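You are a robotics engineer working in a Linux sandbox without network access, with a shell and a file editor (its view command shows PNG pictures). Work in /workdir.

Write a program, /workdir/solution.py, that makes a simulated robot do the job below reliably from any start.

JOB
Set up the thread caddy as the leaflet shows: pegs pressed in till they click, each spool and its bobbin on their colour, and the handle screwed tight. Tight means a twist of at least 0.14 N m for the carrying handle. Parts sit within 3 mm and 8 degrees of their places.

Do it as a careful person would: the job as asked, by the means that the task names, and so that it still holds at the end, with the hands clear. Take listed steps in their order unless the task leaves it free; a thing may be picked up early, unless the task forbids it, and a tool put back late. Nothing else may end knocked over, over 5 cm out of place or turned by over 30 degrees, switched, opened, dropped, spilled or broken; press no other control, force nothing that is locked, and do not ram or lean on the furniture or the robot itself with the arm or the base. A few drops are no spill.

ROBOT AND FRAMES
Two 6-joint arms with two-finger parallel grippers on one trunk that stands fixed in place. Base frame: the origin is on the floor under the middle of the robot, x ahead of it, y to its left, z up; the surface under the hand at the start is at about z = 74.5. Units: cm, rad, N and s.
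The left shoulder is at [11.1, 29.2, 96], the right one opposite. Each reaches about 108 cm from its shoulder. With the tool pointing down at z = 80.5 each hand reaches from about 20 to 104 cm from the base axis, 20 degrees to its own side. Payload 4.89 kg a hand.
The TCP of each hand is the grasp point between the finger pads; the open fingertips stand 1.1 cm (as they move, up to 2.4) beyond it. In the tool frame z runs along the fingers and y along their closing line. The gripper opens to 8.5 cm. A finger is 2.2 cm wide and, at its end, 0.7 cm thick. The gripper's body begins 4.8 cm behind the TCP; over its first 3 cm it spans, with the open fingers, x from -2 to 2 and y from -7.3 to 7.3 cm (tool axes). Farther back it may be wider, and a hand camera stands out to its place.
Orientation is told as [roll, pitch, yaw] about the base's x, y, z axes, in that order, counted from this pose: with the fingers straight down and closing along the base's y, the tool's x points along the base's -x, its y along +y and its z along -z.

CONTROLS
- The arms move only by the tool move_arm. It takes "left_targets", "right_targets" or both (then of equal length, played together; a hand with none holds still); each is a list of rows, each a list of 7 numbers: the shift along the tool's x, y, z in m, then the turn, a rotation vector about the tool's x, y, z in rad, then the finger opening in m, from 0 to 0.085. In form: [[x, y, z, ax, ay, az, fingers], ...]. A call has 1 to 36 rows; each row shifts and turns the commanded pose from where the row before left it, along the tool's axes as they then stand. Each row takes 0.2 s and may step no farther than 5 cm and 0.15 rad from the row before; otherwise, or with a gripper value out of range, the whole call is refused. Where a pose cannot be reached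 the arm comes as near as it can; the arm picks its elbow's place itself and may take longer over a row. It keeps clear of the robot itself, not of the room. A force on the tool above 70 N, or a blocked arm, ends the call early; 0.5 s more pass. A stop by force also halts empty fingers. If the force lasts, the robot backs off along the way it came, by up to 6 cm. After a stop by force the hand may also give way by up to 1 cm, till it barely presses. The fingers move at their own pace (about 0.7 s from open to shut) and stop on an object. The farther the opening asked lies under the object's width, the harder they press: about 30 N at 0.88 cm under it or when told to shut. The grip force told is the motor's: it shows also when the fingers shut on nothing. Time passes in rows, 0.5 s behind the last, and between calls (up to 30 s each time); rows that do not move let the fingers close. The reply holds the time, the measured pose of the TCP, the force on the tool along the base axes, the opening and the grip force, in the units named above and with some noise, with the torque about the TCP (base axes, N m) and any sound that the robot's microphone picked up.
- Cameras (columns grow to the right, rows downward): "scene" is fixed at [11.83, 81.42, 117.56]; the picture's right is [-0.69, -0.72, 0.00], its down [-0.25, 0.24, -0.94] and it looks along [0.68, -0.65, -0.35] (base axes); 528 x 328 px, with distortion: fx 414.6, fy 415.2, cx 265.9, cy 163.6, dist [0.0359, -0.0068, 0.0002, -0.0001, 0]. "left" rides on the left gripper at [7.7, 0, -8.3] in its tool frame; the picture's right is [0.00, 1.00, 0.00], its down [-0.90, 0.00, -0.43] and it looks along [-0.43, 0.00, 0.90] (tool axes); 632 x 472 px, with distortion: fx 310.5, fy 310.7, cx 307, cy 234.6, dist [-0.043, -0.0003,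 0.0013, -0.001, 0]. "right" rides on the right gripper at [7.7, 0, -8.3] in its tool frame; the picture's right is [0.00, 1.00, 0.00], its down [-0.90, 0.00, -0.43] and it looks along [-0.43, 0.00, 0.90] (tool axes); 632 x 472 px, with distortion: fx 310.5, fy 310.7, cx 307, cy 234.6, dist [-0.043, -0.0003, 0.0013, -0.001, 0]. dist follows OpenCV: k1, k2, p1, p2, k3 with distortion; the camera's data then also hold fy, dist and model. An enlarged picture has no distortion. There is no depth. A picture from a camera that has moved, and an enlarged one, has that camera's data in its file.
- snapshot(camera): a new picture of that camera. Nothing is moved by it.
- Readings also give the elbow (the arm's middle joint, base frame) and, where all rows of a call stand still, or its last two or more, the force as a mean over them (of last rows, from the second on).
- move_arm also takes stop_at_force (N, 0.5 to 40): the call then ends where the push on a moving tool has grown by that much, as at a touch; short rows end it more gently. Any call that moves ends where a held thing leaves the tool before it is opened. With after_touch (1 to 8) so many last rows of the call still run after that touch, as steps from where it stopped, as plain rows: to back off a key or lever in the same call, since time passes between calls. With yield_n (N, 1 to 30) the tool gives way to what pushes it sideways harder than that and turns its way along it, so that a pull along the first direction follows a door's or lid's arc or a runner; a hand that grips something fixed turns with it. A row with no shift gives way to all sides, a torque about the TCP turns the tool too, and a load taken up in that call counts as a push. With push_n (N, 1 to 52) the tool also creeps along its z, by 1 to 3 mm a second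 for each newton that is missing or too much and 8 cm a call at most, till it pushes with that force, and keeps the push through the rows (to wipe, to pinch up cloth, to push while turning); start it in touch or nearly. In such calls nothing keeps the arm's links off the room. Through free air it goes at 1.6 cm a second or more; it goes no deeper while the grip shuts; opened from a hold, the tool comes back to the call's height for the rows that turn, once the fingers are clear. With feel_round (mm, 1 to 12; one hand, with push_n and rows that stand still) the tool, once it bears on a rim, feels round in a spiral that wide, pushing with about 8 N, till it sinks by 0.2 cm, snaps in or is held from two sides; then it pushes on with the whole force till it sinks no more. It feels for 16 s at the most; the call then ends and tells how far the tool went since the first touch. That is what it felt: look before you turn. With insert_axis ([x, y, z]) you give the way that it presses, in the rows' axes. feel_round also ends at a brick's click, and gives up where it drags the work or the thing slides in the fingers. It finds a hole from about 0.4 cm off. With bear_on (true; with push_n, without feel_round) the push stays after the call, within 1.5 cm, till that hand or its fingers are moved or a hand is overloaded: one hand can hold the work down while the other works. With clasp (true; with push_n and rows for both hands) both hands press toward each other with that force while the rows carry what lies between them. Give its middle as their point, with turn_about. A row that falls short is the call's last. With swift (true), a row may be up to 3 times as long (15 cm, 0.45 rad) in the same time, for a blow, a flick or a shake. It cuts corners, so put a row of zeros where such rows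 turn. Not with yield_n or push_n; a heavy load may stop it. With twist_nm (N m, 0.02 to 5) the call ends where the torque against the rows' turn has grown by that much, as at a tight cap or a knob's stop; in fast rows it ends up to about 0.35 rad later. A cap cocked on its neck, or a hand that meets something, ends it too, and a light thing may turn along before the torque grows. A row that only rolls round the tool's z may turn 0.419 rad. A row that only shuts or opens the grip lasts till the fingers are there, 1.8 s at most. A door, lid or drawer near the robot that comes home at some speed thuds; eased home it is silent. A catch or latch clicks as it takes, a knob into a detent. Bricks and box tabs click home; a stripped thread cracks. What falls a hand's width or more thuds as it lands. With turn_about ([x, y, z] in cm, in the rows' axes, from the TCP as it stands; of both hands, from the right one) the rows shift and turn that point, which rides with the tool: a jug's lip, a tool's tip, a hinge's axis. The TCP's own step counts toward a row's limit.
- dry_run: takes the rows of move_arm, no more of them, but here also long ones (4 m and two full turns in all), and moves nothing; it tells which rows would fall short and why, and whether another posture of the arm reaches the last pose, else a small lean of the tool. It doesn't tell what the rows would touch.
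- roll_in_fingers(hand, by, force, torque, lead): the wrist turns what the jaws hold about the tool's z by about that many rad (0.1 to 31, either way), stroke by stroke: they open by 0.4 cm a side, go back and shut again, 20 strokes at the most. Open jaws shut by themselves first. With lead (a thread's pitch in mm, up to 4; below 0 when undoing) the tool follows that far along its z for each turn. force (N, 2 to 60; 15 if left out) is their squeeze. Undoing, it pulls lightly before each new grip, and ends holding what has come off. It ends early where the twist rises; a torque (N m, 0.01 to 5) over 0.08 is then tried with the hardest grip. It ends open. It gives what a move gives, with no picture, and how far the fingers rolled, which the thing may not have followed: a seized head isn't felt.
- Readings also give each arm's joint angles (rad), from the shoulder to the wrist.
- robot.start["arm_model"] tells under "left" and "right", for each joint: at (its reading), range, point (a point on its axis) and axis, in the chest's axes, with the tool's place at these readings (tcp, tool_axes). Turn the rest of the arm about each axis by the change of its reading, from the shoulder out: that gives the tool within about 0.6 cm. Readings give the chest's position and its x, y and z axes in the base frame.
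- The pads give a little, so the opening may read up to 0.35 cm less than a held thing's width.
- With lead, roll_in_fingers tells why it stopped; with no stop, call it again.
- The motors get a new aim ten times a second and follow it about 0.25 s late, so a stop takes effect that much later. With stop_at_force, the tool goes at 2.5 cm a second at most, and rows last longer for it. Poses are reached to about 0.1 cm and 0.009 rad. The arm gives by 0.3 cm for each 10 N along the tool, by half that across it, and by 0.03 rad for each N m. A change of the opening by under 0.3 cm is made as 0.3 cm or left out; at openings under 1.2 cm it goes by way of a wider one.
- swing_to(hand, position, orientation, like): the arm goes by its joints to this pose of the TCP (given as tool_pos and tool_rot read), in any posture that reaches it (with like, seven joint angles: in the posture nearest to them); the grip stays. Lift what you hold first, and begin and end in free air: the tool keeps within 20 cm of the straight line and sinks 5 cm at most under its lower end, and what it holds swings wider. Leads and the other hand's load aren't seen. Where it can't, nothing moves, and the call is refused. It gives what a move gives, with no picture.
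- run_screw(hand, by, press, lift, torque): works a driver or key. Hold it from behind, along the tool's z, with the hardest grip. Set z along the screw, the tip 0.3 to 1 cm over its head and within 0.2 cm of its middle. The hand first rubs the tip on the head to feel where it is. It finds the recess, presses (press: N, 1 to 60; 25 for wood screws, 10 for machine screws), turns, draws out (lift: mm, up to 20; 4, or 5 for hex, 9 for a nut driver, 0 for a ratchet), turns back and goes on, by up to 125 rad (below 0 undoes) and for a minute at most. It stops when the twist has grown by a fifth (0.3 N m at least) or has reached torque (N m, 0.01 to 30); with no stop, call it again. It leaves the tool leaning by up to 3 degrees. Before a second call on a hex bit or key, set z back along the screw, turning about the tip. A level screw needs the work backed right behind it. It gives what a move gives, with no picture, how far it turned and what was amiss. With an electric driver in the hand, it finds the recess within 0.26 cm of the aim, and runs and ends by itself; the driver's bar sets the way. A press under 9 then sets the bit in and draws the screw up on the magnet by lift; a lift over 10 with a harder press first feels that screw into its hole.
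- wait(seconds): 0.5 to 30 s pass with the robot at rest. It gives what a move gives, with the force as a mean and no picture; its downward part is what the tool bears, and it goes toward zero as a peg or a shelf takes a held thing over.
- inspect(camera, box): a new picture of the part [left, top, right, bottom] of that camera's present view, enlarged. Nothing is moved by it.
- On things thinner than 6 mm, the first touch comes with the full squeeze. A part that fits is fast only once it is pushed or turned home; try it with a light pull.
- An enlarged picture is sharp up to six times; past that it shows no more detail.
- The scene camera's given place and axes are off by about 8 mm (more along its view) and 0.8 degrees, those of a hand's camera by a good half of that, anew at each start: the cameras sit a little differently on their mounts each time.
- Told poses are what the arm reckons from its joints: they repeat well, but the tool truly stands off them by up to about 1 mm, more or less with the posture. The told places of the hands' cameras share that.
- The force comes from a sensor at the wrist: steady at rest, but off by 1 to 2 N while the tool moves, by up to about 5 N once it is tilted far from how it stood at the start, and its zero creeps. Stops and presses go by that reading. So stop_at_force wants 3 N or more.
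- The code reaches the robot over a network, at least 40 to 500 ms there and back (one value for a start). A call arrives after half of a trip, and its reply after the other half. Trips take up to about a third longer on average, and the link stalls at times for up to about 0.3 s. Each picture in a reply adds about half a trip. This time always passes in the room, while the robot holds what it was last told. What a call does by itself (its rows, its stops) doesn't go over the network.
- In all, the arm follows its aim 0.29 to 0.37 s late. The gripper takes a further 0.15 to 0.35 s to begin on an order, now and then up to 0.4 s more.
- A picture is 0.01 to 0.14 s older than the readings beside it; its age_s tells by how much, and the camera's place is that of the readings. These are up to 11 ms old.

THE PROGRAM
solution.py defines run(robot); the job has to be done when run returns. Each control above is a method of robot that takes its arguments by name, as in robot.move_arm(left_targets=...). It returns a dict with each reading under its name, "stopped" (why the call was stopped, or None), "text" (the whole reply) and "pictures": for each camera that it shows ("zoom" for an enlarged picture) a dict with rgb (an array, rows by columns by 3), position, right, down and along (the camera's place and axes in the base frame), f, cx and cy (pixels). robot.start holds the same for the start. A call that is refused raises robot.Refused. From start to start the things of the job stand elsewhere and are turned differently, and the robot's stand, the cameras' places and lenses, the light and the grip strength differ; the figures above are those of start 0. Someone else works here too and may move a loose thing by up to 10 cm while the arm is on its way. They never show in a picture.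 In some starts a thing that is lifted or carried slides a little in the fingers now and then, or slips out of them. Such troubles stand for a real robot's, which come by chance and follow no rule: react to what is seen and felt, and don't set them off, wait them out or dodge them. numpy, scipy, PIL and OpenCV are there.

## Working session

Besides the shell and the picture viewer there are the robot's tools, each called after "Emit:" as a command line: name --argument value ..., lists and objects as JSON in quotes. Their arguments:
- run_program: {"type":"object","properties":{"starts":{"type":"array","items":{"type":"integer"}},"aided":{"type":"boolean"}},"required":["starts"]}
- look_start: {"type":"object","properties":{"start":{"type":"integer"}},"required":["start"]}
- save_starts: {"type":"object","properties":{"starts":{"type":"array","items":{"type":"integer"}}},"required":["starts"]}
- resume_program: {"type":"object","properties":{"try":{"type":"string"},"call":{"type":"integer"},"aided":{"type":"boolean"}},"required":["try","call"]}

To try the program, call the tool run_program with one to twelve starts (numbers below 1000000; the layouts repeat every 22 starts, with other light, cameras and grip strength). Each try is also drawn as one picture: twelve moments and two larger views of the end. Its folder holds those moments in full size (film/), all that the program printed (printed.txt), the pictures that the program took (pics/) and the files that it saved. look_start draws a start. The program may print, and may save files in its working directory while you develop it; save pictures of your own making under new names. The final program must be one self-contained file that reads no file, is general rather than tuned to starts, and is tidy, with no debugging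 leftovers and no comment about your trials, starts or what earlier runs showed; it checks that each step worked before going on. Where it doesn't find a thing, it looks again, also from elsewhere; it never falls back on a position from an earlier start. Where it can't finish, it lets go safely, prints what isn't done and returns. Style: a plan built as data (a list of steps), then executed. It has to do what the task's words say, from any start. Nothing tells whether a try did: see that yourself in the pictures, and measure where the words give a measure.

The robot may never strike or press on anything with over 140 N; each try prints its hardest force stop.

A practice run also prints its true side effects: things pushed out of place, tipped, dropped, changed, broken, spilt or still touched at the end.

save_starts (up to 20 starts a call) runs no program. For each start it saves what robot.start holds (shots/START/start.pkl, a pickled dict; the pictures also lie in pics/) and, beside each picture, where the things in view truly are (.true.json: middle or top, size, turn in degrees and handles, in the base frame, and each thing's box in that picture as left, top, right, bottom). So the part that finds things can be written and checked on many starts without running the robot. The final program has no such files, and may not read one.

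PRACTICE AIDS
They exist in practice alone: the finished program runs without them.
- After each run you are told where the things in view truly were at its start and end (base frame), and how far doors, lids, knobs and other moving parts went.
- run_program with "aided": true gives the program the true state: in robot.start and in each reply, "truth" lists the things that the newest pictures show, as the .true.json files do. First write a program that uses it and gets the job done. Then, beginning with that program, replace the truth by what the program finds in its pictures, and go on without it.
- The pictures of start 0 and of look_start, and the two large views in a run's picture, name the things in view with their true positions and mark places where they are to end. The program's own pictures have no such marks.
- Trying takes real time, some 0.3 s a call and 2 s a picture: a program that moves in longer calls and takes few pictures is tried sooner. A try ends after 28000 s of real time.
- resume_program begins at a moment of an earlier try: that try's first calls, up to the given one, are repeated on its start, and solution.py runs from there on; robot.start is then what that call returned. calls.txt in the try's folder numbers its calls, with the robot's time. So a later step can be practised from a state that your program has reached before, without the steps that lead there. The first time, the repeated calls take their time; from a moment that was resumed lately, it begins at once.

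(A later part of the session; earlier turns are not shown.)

View /workdir/v/s.png

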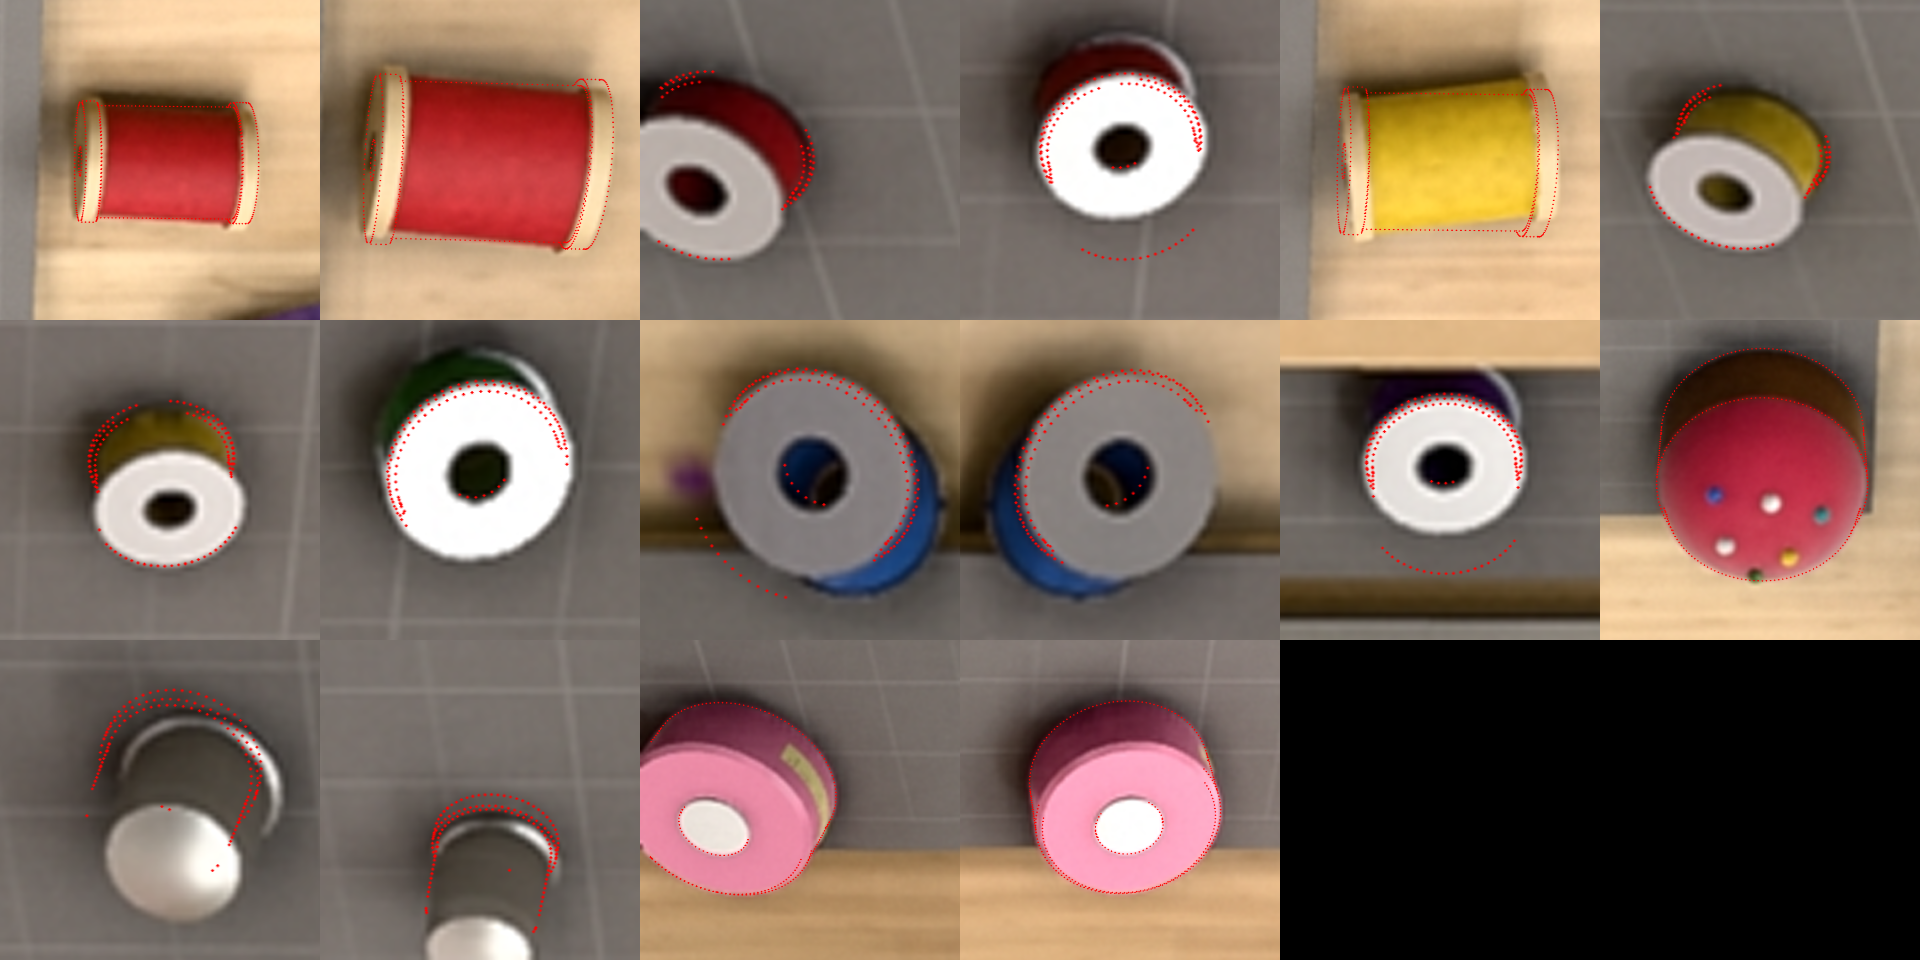

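```bash
cd /workdir && ls -la && wc -l src/* && cat src/a_geometry.py
```

```text
total 212
drwxr-xr-x  9 agent agent  4096 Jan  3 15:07 .
drwxr-xr-x 22 root  root   4096 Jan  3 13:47 ..
-rw-r--r--  1 agent agent   249 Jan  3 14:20 build.py
-rw-r--r--  1 agent agent  2216 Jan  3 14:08 cal1.py
-rw-r--r--  1 agent agent   244 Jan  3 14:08 cal_left.pkl
-rw-r--r--  1 agent agent   244 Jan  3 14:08 cal_right.pkl
-rw-r--r--  1 agent agent  1942 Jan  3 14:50 cstat.py
drwxr-xr-x  2 agent agent  4096 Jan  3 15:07 data
-rw-r--r--  1 agent agent   857 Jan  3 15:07 dbg.py
-rw-r--r--  1 agent agent   578 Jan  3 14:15 dev.py
-rw-r--r--  1 agent agent   323 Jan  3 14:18 hfit.py
-rw-r--r--  1 agent agent  1130 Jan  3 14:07 hg.py
-rw-r--r--  1 agent agent  1376 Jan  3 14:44 hshape.py
-rw-r--r--  1 agent agent  2011 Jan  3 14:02 lib0.py
-rw-r--r--  1 agent agent  1673 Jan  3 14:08 meas.py
-rw-r--r--  1 agent agent   936 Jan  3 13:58 montage.py
-rw-r--r--  1 agent agent  1071 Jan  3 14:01 montage2.py
-rw-r--r--  1 agent agent   346 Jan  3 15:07 ov.py
drwxr-xr-x  2 agent agent  4096 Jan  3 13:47 pics
drwxr-xr-x 34 agent agent  4096 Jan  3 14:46 runs
-rw-r--r--  1 agent agent   288 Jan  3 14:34 sh.py
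-rw-r--r--  1 agent agent  2897 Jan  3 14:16 shapefit.py
-rw-r--r--  1 agent agent  1977 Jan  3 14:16 shapefit2.py
-rw-r--r--  1 agent agent  1023 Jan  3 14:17 shapefit3.py
-rw-r--r--  1 agent agent  1030 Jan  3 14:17 shapefit4.py
-rw-r--r--  1 agent agent   931 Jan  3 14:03 sheet.py
drwxr-xr-x 26 agent agent  4096 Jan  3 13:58 shots
-rw-r--r--  1 agent agent 35450 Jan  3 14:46 solution.py
drwxr-xr-x  2 agent agent  4096 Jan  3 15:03 src
drwxr-xr-x  3 agent agent  4096 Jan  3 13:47 start0
-rw-r--r--  1 agent agent  1180 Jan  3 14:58 sv.py
-rw-r--r--  1 agent agent  1377 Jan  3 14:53 sweep.py
-rw-r--r--  1 agent agent  1533 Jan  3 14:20 t1.py
-rw-r--r--  1 agent agent   416 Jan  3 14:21 t2.py
-rw-r--r--  1 agent agent  1842 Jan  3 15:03 tf.py
-rw-r--r--  1 agent agent   446 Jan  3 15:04 tg.py
-rw-r--r--  1 agent agent   491 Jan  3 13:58 tr.py
-rw-r--r--  1 agent agent  1758 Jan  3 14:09 tr2.py
drwxr-xr-x  2 agent agent  4096 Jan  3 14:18 v
-rw-r--r--  1 agent agent  2200 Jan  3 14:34 x_common.py
-rw-r--r--  1 agent agent  3201 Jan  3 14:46 x_handle.py
-rw-r--r--  1 agent agent  2734 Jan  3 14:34 x_peg.py
-rw-r--r--  1 agent agent   647 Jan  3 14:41 x_pos.py
-rw-r--r--  1 agent agent  2271 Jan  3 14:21 x_survey.py
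  224 src/a_geometry.py
   80 src/b_parts.py
  230 src/c_vision.py
   47 src/d_finding.py
   94 src/d_ground.py
  108 src/d_parts.py
  157 src/e_arm.py
  940 total
"""Sets up the thread caddy as its leaflet shows. Lengths are in cm, in the robot's base frame."""
import copy
import functools
import itertools
from dataclasses import dataclass, field, replace

import cv2
import numpy as np
from scipy.spatial.transform import Rotation

X, Y, Z = np.eye(3)
TABLE_Z = 74.5
MAT_Z = 75.2
COLOURS = ("red", "yellow", "green", "blue", "purple")


class Trouble(Exception):
    """A step did not work out."""


# ---------------------------------------------------------------- geometry

def unit(v):
    return v / np.maximum(np.linalg.norm(v, axis=-1, keepdims=True), 1e-9)


def turn(vector):
    return Rotation.from_rotvec(vector).as_matrix()


def angle_between(a, b):
    return float(np.arccos(np.clip(unit(a) @ unit(b), -1, 1)))


def wrapped(angle):
    return (angle + np.pi) % (2 * np.pi) - np.pi


def swing(a, b):
    """The shortest rotation that takes direction a to direction b."""
    pivot = np.cross(a, b)
    return turn(unit(pivot if np.linalg.norm(pivot) > 1e-7 else X) * angle_between(a, b))


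def spread(length, step, least=1):
    """Evenly spaced fractions of a length, about a step apart."""
    count = max(least, int(np.ceil(length / step)))
    return (np.arange(count) + 0.5) / count


class Lathe:
    """A solid of revolution about z.

    Its outline runs from the bottom outward and up, as (radius, height, paint of the following
    side, whether the corner shows as an edge).
    """

    CELL = 0.01

    def __init__(self, outline, at=(0, 0, 0)):
        self.corners = np.array([c[:2] for c in outline], float)
        self.paints = [c[2] for c in outline]
        self.rims = [c[3] for c in outline]
        self.at = np.array(at, float)
        cells = np.round(self.corners / self.CELL).astype(np.int32) + [0, 4]
        filled = np.zeros(tuple(cells.max(0)[::-1] + 5), np.uint8)
        cv2.fillPoly(filled, [cells], 1)
        self.filled = cv2.erode(filled, np.ones((5, 5), np.uint8)) > 0

    def contains(self, points):
        p = points - self.at
        row = np.clip(p[..., 2] / self.CELL + 4.5, 0, self.filled.shape[0] - 1).astype(int)
        col = np.minimum(np.hypot(p[..., 0], p[..., 1]) / self.CELL + 0.5, self.filled.shape[1] - 1)
        return self.filled[row, col.astype(int)]

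    def sides(self):
        for a, b, paint in zip(self.corners, np.roll(self.corners, -1, 0), self.paints):
            if max(a[0], b[0]) > 0:
                yield a, b, unit(np.array([b[1] - a[1], a[0] - b[0]])), paint

    def edges(self, eye, step):
        """Points and directions of the rims and of the contours that an eye there would see."""
        eye = eye - self.at
        points, directions = [], []
        normals = unit((np.roll(self.corners, -1, 0) - self.corners)[:, ::-1] * [1, -1])
        for (r, h), shows, before, after in zip(self.corners, self.rims, np.roll(normals, 1, 0), normals):
            if r > 0:
                a = 2 * np.pi * spread(2 * np.pi * r, step, 20)
                to_eye = np.c_[eye[0] * np.cos(a) + eye[1] * np.sin(a) - r, np.full_like(a, eye[2] - h)]
                a = a[shows | ((to_eye @ before) * (to_eye @ after) < 0)]
                points.append(np.c_[r * np.cos(a), r * np.sin(a), np.full_like(a, h)])
                directions.append(np.c_[-np.sin(a), np.cos(a), 0 * a])
        for a, b, normal, _ in self.sides():
            if normal[0] < 0.1 or np.linalg.norm(b - a) < 0.2:
                continue
            cosine = (normal @ a - normal[1] * eye[2]) / (normal[0] * np.hypot(*eye[:2]) + 1e-9)
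            if abs(cosine) < 0.97:
                r, h = (a + np.outer(spread(np.linalg.norm(b - a), step), b - a)).T
                for side in (-1, 1):
                    t = np.arctan2(eye[1], eye[0]) + side * np.arccos(cosine)
                    points.append(np.c_[r * np.cos(t), r * np.sin(t), h])
                    along = unit(np.r_[(b - a)[0] * np.cos(t), (b - a)[0] * np.sin(t), (b - a)[1]])
                    directions.append(np.tile(along, (len(r), 1)))
        return np.concatenate(points) + self.at, np.concatenate(directions)

    def surface(self, step):
        """Points spread over the surface, and the paint at each."""
        points, paints = [], []
        for a, b, _, paint in self.sides():
            for r, h in a + np.outer(spread(np.linalg.norm(b - a), step), b - a):
                t = 2 * np.pi * spread(2 * np.pi * r, step, 4)
                points.append(np.c_[r * np.cos(t), r * np.sin(t), np.full_like(t, h)])
                paints += [paint] * len(t)
        return np.concatenate(points) + self.at, np.array(paints)


class Box:
    """A block between two values of each of x, y and z."""

    def __init__(self, xs, ys, zs, paint="wood"):
        self.low, self.high = np.sort(np.array([xs, ys, zs], float), 1).T
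        self.paint = paint

    def contains(self, points):
        return ((points > self.low + 0.02) & (points < self.high - 0.02)).all(-1)

    def edges(self, eye, step):
        """Points and directions of the edges of the top."""
        points, directions = [], []
        for along, across in ((0, 1), (1, 0)):
            size = self.high[along] - self.low[along]
            for limit in (self.low, self.high):
                line = np.tile(self.high, (len(spread(size, 2 * step)), 1))
                line[:, along] -= size * spread(size, 2 * step)
                line[:, across] = limit[across]
                points.append(line)
                directions.append(np.tile(np.eye(3)[along], (len(line), 1)))
        return np.concatenate(points), np.concatenate(directions)

    def surface(self, step):
        lines = [np.linspace(a, b, int(np.ceil((b - a) / step)) + 1) for a, b in zip(self.low, self.high)]
        grid = np.stack(np.meshgrid(*lines), -1).reshape(-1, 3)
        points = grid[~self.contains(grid)]
        return points, np.full(len(points), self.paint)


class Shape:
    """Solids that make up one rigid thing. A round part has its foot at the origin and its axis along z."""

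    def __init__(self, *solids):
        self.solids = solids
        self._surfaces = {}
        points = self.surface(0.5)[0]
        self.low, self.high = points.min(0) - 0.3, points.max(0) + 0.3
        self.size = float(np.linalg.norm(self.high - self.low))
        if isinstance(solids[0], Lathe):
            self.radius, self.height = solids[0].corners.max(0)

    def surface(self, step):
        if step not in self._surfaces:
            points, paints = zip(*(s.surface(step) for s in self.solids))
            self._surfaces[step] = np.concatenate(points), np.concatenate(paints)
        return self._surfaces[step]

    def contains(self, points):
        inside = ((points > self.low) & (points < self.high)).all(-1)
        near = points[inside]
        inside[inside] = np.any([s.contains(near) for s in self.solids], 0)
        return inside


@dataclass
class Body:
    """A shape at a place, with its axes as the columns of a rotation."""

    shape: Shape
    place: np.ndarray
    axes: np.ndarray = field(default_factory=lambda: np.eye(3))
    colour: str = ""

    @property
    def axis(self):
        return self.axes[:, 2]

    @property
    def middle(self):
        return self.to_base((self.shape.low + self.shape.high) / 2)

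    @property
    def yaw(self):
        return float(np.arctan2(self.axes[1, 0], self.axes[0, 0]))

    def to_base(self, points):
        return np.asarray(points, float) @ self.axes.T + self.place

    def to_local(self, points):
        return (np.asarray(points, float) - self.place) @ self.axes

    def moved(self, shift, rotation=np.eye(3), about=None):
        about = self.middle if about is None else about
        return replace(self, place=about + rotation @ (self.place - about) + shift, axes=rotation @ self.axes)

    def points(self, step=0.25):
        return self.to_base(self.shape.surface(step)[0])

    def edges(self, eye, step):
        points, directions = zip(*(s.edges(self.to_local(eye), step) for s in self.shape.solids))
        return self.to_base(np.concatenate(points)), np.concatenate(directions) @ self.axes.T


def hidden(points, eye, bodies):
    """Which points the bodies hide from an eye."""
    covered = np.zeros(len(points), bool)
    rays, distances = unit(eye - points), np.linalg.norm(eye - points, axis=1)
    for body in bodies:
        size = body.shape.size / 2
        to_body = body.middle - points
        nearest = (to_body * rays).sum(1)
        near = ~covered & ((to_body ** 2).sum(1) - nearest ** 2 < size ** 2) & (nearest > -size)
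        if near.any():
            steps = np.r_[0.05, 0.1, 0.17, np.arange(0.27, min(nearest[near].max() + size, distances.min()), 0.25)]
            samples = points[near, None] + steps[:, None] * rays[near, None]
            covered[near] = body.shape.contains(body.to_local(samples)).any(1)
    return covered
```

```bash
cd /workdir && cat src/b_parts.py src/c_vision.py
```

```text
# ---------------------------------------------------------------- the kit

def reel(bore, flange, thick, thread, height, paint):
    return Shape(Lathe([(bore, 0, paint, True), (flange, 0, paint, True), (flange, thick, paint, True),
                        (thread, thick, "thread", True), (thread, height - thick, paint, True),
                        (flange, height - thick, paint, True), (flange, height, paint, True),
                        (bore, height, "hole", True)]))


def turned(paint, *corners, at=(0, 0, 0)):
    return Lathe([(r, h, paint, bool(shows)) for r, h, shows in corners], at)


def ring(at, inner):
    return turned("brown", (inner, 0, 1), (inner + 0.4, 0, 1), (inner + 0.4, 0.8, 1), (inner, 0.8, 1), at=at)


PEG = Shape(turned("brown", (0, 0, 0), (0.17, 0, 1), (0.295, 0.15, 0), (0.295, 7.65, 0), (0.17, 7.8, 1), (0, 7.8, 0)))
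SPOOL = reel(0.39, 1.595, 0.4, 1.475, 4.4, "wood")
BOBBIN = reel(0.395, 1.045, 0.12, 0.965, 1.2, "metal")
PINCUSHION = Shape(Lathe([(0, 0, "brown", False), (2.49, 0, "brown", True), (2.49, 2.2, "cushion", True),
                          (2.4, 2.25, "cushion", False), (2.25, 2.9, "cushion", False), (1.75, 3.5, "cushion", False),
                          (0.95, 3.9, "cushion", False), (0, 4.0, "cushion", False)]))
THIMBLE = Shape(turned("metal", (0.72, 0, 1), (0.97, 0, 0), (0.97, 0.25, 1), (0.89, 0.25, 1), (0.86, 1.6, 1),
                       (0.77, 2.12, 1), (0, 2.3, 0), (0, 2.0, 0), (0.65, 1.9, 0)))
TAPE = Shape(Lathe([(0, 0, "pink", False), (2.2, 0, "pink", True), (2.2, 1.83, "pink", True), (2.05, 2.0, "pink", True),
                    (0.8, 2.0, "metal", False), (0.8, 2.1, "metal", True), (0, 2.1, "metal", False)]))
HANDLE = Shape(turned("brown", (0.3, 0, 1), (1.32, 0, 1), (1.32, 1.2, 1), (1.2, 1.2, 0), (0.7, 2.0, 0), (0.58, 4.9, 0),
                      (0.78, 7.3, 0), (1.57, 8.2, 0), (1.69, 9.1, 0), (1.55, 10.0, 1), (0.85, 10.5, 0), (0, 10.5, 0),
                      (0, 1, 0), (0.3, 1, 0)))

# The caddy's frame has its origin on the mat under the green hole; x points to its back and y to its red end.
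DECK, RISER = 2.0, 3.83
HOLES = {colour: np.array([0, 5.8 * (2 - i), RISER]) for i, colour in enumerate(COLOURS)}
BIG_RING, SMALL_RING = np.array([-8.4, 10.5, DECK]), np.array([-8.4, -11.0, DECK])
POST, STUD = np.array([-8.4, -4.6, DECK]), np.array([-7.8, 2.0, DECK])
CADDY = Shape(Box((-12.58, 2.9), (-14.97, 14.97), (0, DECK)), Box((-2.81, 2.81), (-14.8, 14.8), (DECK, RISER)),
              *[turned(colour, (0.31, 0, 0), (1.99, 0, 0), (1.99, 0.02, 1), (0.31, 0.02, 1), at=hole)
                for colour, hole in HOLES.items()],
              ring(BIG_RING, 2.59), ring(SMALL_RING, 2.29),
              turned("brown", (0, 0, 0), (0.595, 0, 1), (0.595, 1.2, 1), (0.39, 1.4, 1), (0, 1.4, 0), at=POST),
              turned("metal", (0, 0, 0), (0.295, 0, 0), (0.295, 0.68, 0), (0.19, 0.8, 1), (0, 0.8, 0), at=STUD))
RACK = Shape(Box((-1.5, 1.5), (-11, 11), (0, 1.6)))
RACK_HOLES = [np.array([0, 4.5 * k, 0.3]) for k in (2, 1, 0, -1, -2)]


@dataclass(frozen=True)
class Kind:
    """A sort of loose part.

    Its grips are (height on its axis, width there, how far the fingertips go past it, cost). Its entry is
    how far it goes down over, or into, the thing that takes it.
    """

    name: str
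    shape: Shape
    paint: str
    reversible: bool
    entry: float
    grips: tuple


KINDS = {kind.name: kind for kind in (
    Kind("pincushion", PINCUSHION, "cushion", False, 0.8,
         ((2.1, 4.98, 1.15, 0), (2.1, 4.98, 0.85, 0.5), (2.0, 4.98, 0.55, 2), (1.3, 4.98, 1.0, 2))),
    Kind("tape measure", TAPE, "pink", False, 0.8,
         ((1.8, 4.4, 0.85, 0), (1.8, 4.4, 0.6, 1), (1.0, 4.4, 0.8, 2), (1.7, 4.4, 1.1, 2))),
    Kind("spool", SPOOL, "thread", True, 6.38,
         ((4.2, 3.19, 2.2, 0), (4.2, 3.19, 1.3, 0.6), (3.0, 3.19, 1.3, 0.4), (3.0, 3.19, 0.9, 0.6), (3.0, 3.19, 0.6, 1.5))),
    Kind("handle", HANDLE, "brown", False, 0.8,
         ((9.1, 3.38, 1.5, 0), (9.1, 3.38, 0.9, 1.5), (4.4, 1.25, 0.9, 0.2), (4.4, 1.25, 0.6, 0.8))),
    Kind("peg", PEG, "brown", True, 0.93,
         ((4.1, 0.6, 1.9, 0), (4.1, 0.6, 1.1, 0.5), (5.5, 0.6, 1.3, 1), (3.9, 0.6, 0.17, 3), (3.9, 0.6, 0.12, 4))),
    Kind("bobbin", BOBBIN, "thread", True, 1.98,
         ((1.1, 2.09, 0.95, 0), (1.1, 2.09, 0.75, 0.5), (1.1, 2.09, 0.55, 1.5), (1.1, 2.09, 0.4, 3), (0.6, 2.09, 0.6, 1))),
    Kind("thimble", THIMBLE, "metal", False, 1.4,
         ((1.4, 1.76, 1.05, 0), (1.4, 1.76, 0.75, 0.5), (1.3, 1.76, 0.5, 1.5))),
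)}


# ---------------------------------------------------------------- pictures

# The hue, saturation and value of each paint, in a picture where the mat is an even grey.
GREY = 120.0
PAINTS = {"red": ((-3, 13), (0.5, 1), (30, 400)), "yellow": ((45, 62), (0.5, 1), (40, 400)),
          "green": ((85, 155), (0.33, 1), (30, 400)), "blue": ((203, 232), (0.36, 1), (35, 400)),
          "purple": ((255, 295), (0.33, 1), (35, 400)), "cushion": ((-18, -6), (0.5, 1), (50, 400)),
          "pink": ((-38, -10), (0.2, 0.48), (75, 400)), "brown": ((12, 30), (0.38, 1), (25, 130)),
          "wood": ((31, 52), (0.17, 0.62), (105, 400)), "metal": ((-180, 180), (0, 0.14), (0, 400)),
          "grey": ((-180, 180), (0, 0.05), (50, 180))}


def ramp(values, low, high):
    return np.clip((values - low) / (high - low), 0, 1)


def guess_white(rgb):
    """The gains that make a picture's large grey areas neutral and of a set brightness."""
    pixels = rgb[::4, ::4].reshape(-1, 3).astype(float)
    top = pixels.max(1)
    grey = pixels[(top > 60) & (top < 185) & (np.ptp(pixels, axis=1) < 0.27 * top)]
    return np.median(grey, 0) / GREY if len(grey) > 200 else np.ones(3)


def sample(image, pixels):
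    """The image's values at these pixels, which may have any leading shape."""
    flat = pixels.reshape(-1, 2).astype(np.float32)
    width = 512
    padded = np.zeros((-(-len(flat) // width) * width or width, 2), np.float32)
    padded[:len(flat)] = flat
    values = cv2.remap(image, padded.reshape(-1, width, 2), None, cv2.INTER_LINEAR, borderMode=cv2.BORDER_REPLICATE)
    return values.reshape((-1,) + image.shape[2:])[:len(flat)].reshape(pixels.shape[:-1] + image.shape[2:])


class View:
    """A picture with its camera. The mount is how far the camera sits off its told place and axes."""

    def __init__(self, picture, mount=np.zeros(6), blockers=(), white=np.ones(3)):
        u, _, v = np.linalg.svd(np.array([picture["right"], picture["down"], picture["along"]], float).T)
        self.told_eye, self.told_axes = np.array(picture["position"], float), u @ v
        self.focal = np.array([picture["f"], picture.get("fy", picture["f"])], float)
        self.centre = np.array([picture["cx"], picture["cy"]], float)
        self.dist = np.array(picture.get("dist", np.zeros(5)), float)
        self.rgb = picture["rgb"]
        self.size = np.array(self.rgb.shape[1::-1])
        self.blockers, self.white = list(blockers), white
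        self._maps = {}
        self.remount(mount)

    def remount(self, mount):
        self.eye = self.told_eye + self.told_axes @ mount[:3]
        self.axes = self.told_axes @ turn(mount[3:])

    def project(self, points):
        q = (points - self.eye) @ self.axes
        u, v = np.moveaxis(np.clip(q[..., :2] / np.maximum(q[..., 2:], 1e-3), -1.8, 1.8), -1, 0)
        k1, k2, p1, p2, k3 = self.dist
        r2 = u * u + v * v
        radial = 1 + r2 * (k1 + r2 * (k2 + r2 * k3))
        return self.centre + self.focal * np.stack([u * radial + 2 * p1 * u * v + p2 * (r2 + 2 * u * u),
                                                    v * radial + 2 * p2 * u * v + p1 * (r2 + 2 * v * v)], -1)

    def rays(self, pixels):
        flat = (np.reshape(pixels, (-1, 1, 2)) - self.centre) / self.focal
        ideal = cv2.undistortPoints(flat, np.eye(3), self.dist).reshape(-1, 2)
        return unit(np.c_[ideal, np.ones(len(ideal))] @ self.axes.T)

    def on_level(self, pixels, height):
        rays = self.rays(pixels)
        return self.eye + rays * ((height - self.eye[2]) / np.minimum(rays[:, 2], -0.05))[:, None]

    def frames(self, points, margin=3):
        pixels = self.project(points)
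        return ((pixels > margin) & (pixels < self.size - 1 - margin)).all(-1)

    def shows(self, points, bodies=()):
        seen = self.frames(points)
        seen[seen] = ~hidden(points[seen], self.eye, list(bodies) + self.blockers)
        return seen

    def pixel_size(self, point):
        return float((point - self.eye) @ self.axes[:, 2] / self.focal[0])

    def _kept(self, key, make):
        if key not in self._maps:
            self._maps[key] = make()
        return self._maps[key]

    def smoothed(self, sigma):
        """The picture, white balanced and blurred by about so many pixels."""
        sigma = 2 ** (round(2 * np.log2(max(sigma, 0.5))) / 2)
        return self._kept(sigma, lambda: cv2.GaussianBlur((self.rgb / self.white).astype(np.float32), (0, 0), sigma))

    def likeness(self, paint):
        """How much each pixel looks like the paint, from 0 to 1."""
        def make():
            hue, saturation, value = cv2.split(cv2.cvtColor(self.smoothed(1), cv2.COLOR_RGB2HSV))
            hues, saturations, values = PAINTS[paint]
            hue = (hue - np.mean(hues) + 180) % 360 - 180 + np.mean(hues)
            shares = [ramp(channel, low - soft, low) * ramp(channel, high + soft, high) for channel, (low, high), soft
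                      in ((hue, hues, 6), (saturation, saturations, 0.12), (value, values, 20))]
            return np.prod(shares, 0).astype(np.float32)
        return self._kept(paint, make)

    def grain(self, sigma):
        """At each pixel, the doubled direction across any edge, as a vector that is long where the edge is clear."""
        def make():
            dx, dy = (cv2.Sobel(self.smoothed(sigma), -1, *order, scale=sigma / 8) for order in ((1, 0), (0, 1)))
            doubled = np.dstack([(dx * dx - dy * dy).sum(2), 2 * (dx * dy).sum(2)])
            return cv2.GaussianBlur(doubled / ((dx * dx + dy * dy).sum(2, keepdims=True) + 7.0 ** 2), (0, 0), sigma)
        sigma = max(1, round(sigma))
        return self._kept(("grain", sigma), make)


@dataclass
class Edges:
    """Model edge points, the directions across them, and how far off the picture's edges lie."""

    points: np.ndarray
    across: np.ndarray
    offsets: np.ndarray
    weights: np.ndarray


def match_edges(view, points, directions, reach):
    """Looks across each model edge point, up to the reach, for the likeliest edge in the picture."""
    across = unit(np.cross(directions, points - view.eye))
    pixel = view.pixel_size(points.mean(0))
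    reach = max(reach, 2.5 * pixel)
    step = max(0.7 * pixel, reach / 12)
    offsets = step * np.arange(-int(reach / step) - 2, int(reach / step) + 3)
    image = view.smoothed(max(0.8, 0.7 * step / pixel))
    line = points[:, None] + offsets[:, None] * across[:, None]
    profile = sum(sample(image, view.project(line + k * step * directions[:, None])) for k in (-1.5, 0, 1.5)) / 3
    slope = np.linalg.norm(profile[:, 2:] - profile[:, :-2], axis=2)
    before, here, after = slope[:, :-2], slope[:, 1:-1], slope[:, 2:]
    strength = here ** 2 / (here ** 2 + 8.0 ** 2) * ((here >= before) & (here > after))
    best = (strength * here ** 0.25 * np.exp(-(offsets[2:-2] / reach) ** 2)).argmax(1)
    at = np.arange(len(points)), best
    fine = 0.5 * (before - after)[at] / np.minimum((before - 2 * here + after)[at], -1e-6)
    return Edges(points, across, offsets[2:-2][best] + step * np.clip(fine, -1, 1), strength[at])


def seen_edges(body, view, others, step):
    points, directions = body.edges(view.eye, step)
    seen = view.shows(points, [body] + list(others))
    seen &= np.linalg.norm(np.cross(directions, unit(points - view.eye)), axis=1) > 0.2
    return points[seen], directions[seen]


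def robust_solve(rows, offsets, weights, scale, so_far, spreads):
    """The small change that best explains the offsets, with the total change held near zero by its spreads."""
    change = np.zeros(rows.shape[1])
    weights = weights * min(1.0, 40 / max(weights.sum(), 1e-6)) / max(0.015, scale / 2) ** 2
    for width in (3 * scale, 2 * scale, scale, scale):
        w = weights / (1 + ((offsets - rows @ change) / width) ** 2) ** 2
        change = np.linalg.solve(rows.T @ (rows * w[:, None]) + np.diag(spreads ** -2.0),
                                 rows.T @ (w * offsets) - so_far / spreads ** 2)
    return change


def fit(body, views, others, spreads, reaches=(0.25, 0.15, 0.08, 0.05, 0.04), frame=np.eye(3), step=0.2, pivot=None):
    """Moves a body until its edges lie on those of the pictures.

    The spreads say how far it may shift along and turn about the frame's axes; it turns about the pivot, a
    point of its own. Gives the body and the share of its visible edges that the pictures bear out.
    """
    spreads, so_far, support = np.array(spreads, float), np.zeros(6), 0.0
    for reach in reaches:
        outlines = [(view, *seen_edges(body, view, others, step)) for view in views]
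        found = [match_edges(*outline, reach) for outline in outlines if len(outline[1]) >= 8]
        if not found:
            return body, 0.0
        about = body.middle if pivot is None else body.to_base(pivot)
        rows = np.concatenate([np.c_[e.across @ frame, np.cross(e.points - about, e.across) @ frame] for e in found])
        offsets, weights = np.concatenate([e.offsets for e in found]), np.concatenate([e.weights for e in found])
        scale = max(reach / 2, 0.6 * min(view.pixel_size(body.middle) for view in views))
        change = robust_solve(rows, offsets, weights, scale, so_far, spreads)
        so_far += change
        body = body.moved(frame @ change[:3], turn(frame @ change[3:]), about)
        support = float(np.mean(weights * (np.abs(offsets - rows @ change) < 1.5 * scale)))
    return body, support


def seen_paints(body, view, others, step):
    """The visible points of each of the body's paints."""
    points, paints = body.shape.surface(step)
    points = body.to_base(points)
    seen = view.shows(points, [body] + list(others)) & (paints != "hole")
    return {body.colour if paint == "thread" else paint: points[seen & (paints == paint)] for paint in set(paints[seen])}


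def thinned(points, most):
    return points[np.linspace(0, len(points) - 1, min(most, len(points))).astype(int)]


def paint_match(body, views, others, shifts=np.zeros((1, 3))):
    """For each shift, how well the body's paints agree with the pictures there."""
    shares = {}
    for view in views:
        for paint, points in seen_paints(body, view, others, 0.25 if body.shape.size < 8 else 0.4).items():
            found = sample(view.likeness(paint), view.project(thinned(points, 50) + shifts[:, None])).mean(1)
            shares.setdefault(paint, []).append((found, len(points)))
    means = [sum(found * count for found, count in seen) / sum(count for _, count in seen) for seen in shares.values()]
    return np.mean(means, 0) if means else np.zeros(len(shifts))


def slide(body, views, others, shifts, blur=0.1):
    """Tries the body at each shift. Gives it where its edges and paints agree best with the pictures, and how well."""
    agreement = []
    for view in views:
        points, directions = (thinned(a, 110) for a in seen_edges(body, view, others, 0.25))
        if len(points) >= 8:
            u, v = unit(view.project(points + 0.01 * directions) - view.project(points)).T
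            grain = sample(view.grain(blur / view.pixel_size(body.middle)), view.project(points + shifts[:, None]))
            agreement.append(grain[..., 0] * (v * v - u * u) - grain[..., 1] * 2 * u * v)
    if not agreement:
        return body, 0.0
    scores = 0.6 * np.concatenate(agreement, 1).mean(1) + 0.4 * paint_match(body, views, others, shifts)
    return body.moved(shifts[scores.argmax()]), float(scores.max())


def disc(radius, step, first=X, second=Y):
    """Shifts that fill a disc."""
    line = step * np.arange(-int(radius / step), int(radius / step) + 1)
    a, b = (grid.ravel() for grid in np.meshgrid(line, line))
    inside = np.hypot(a, b) <= radius
    return np.outer(a[inside], first) + np.outer(b[inside], second)
```

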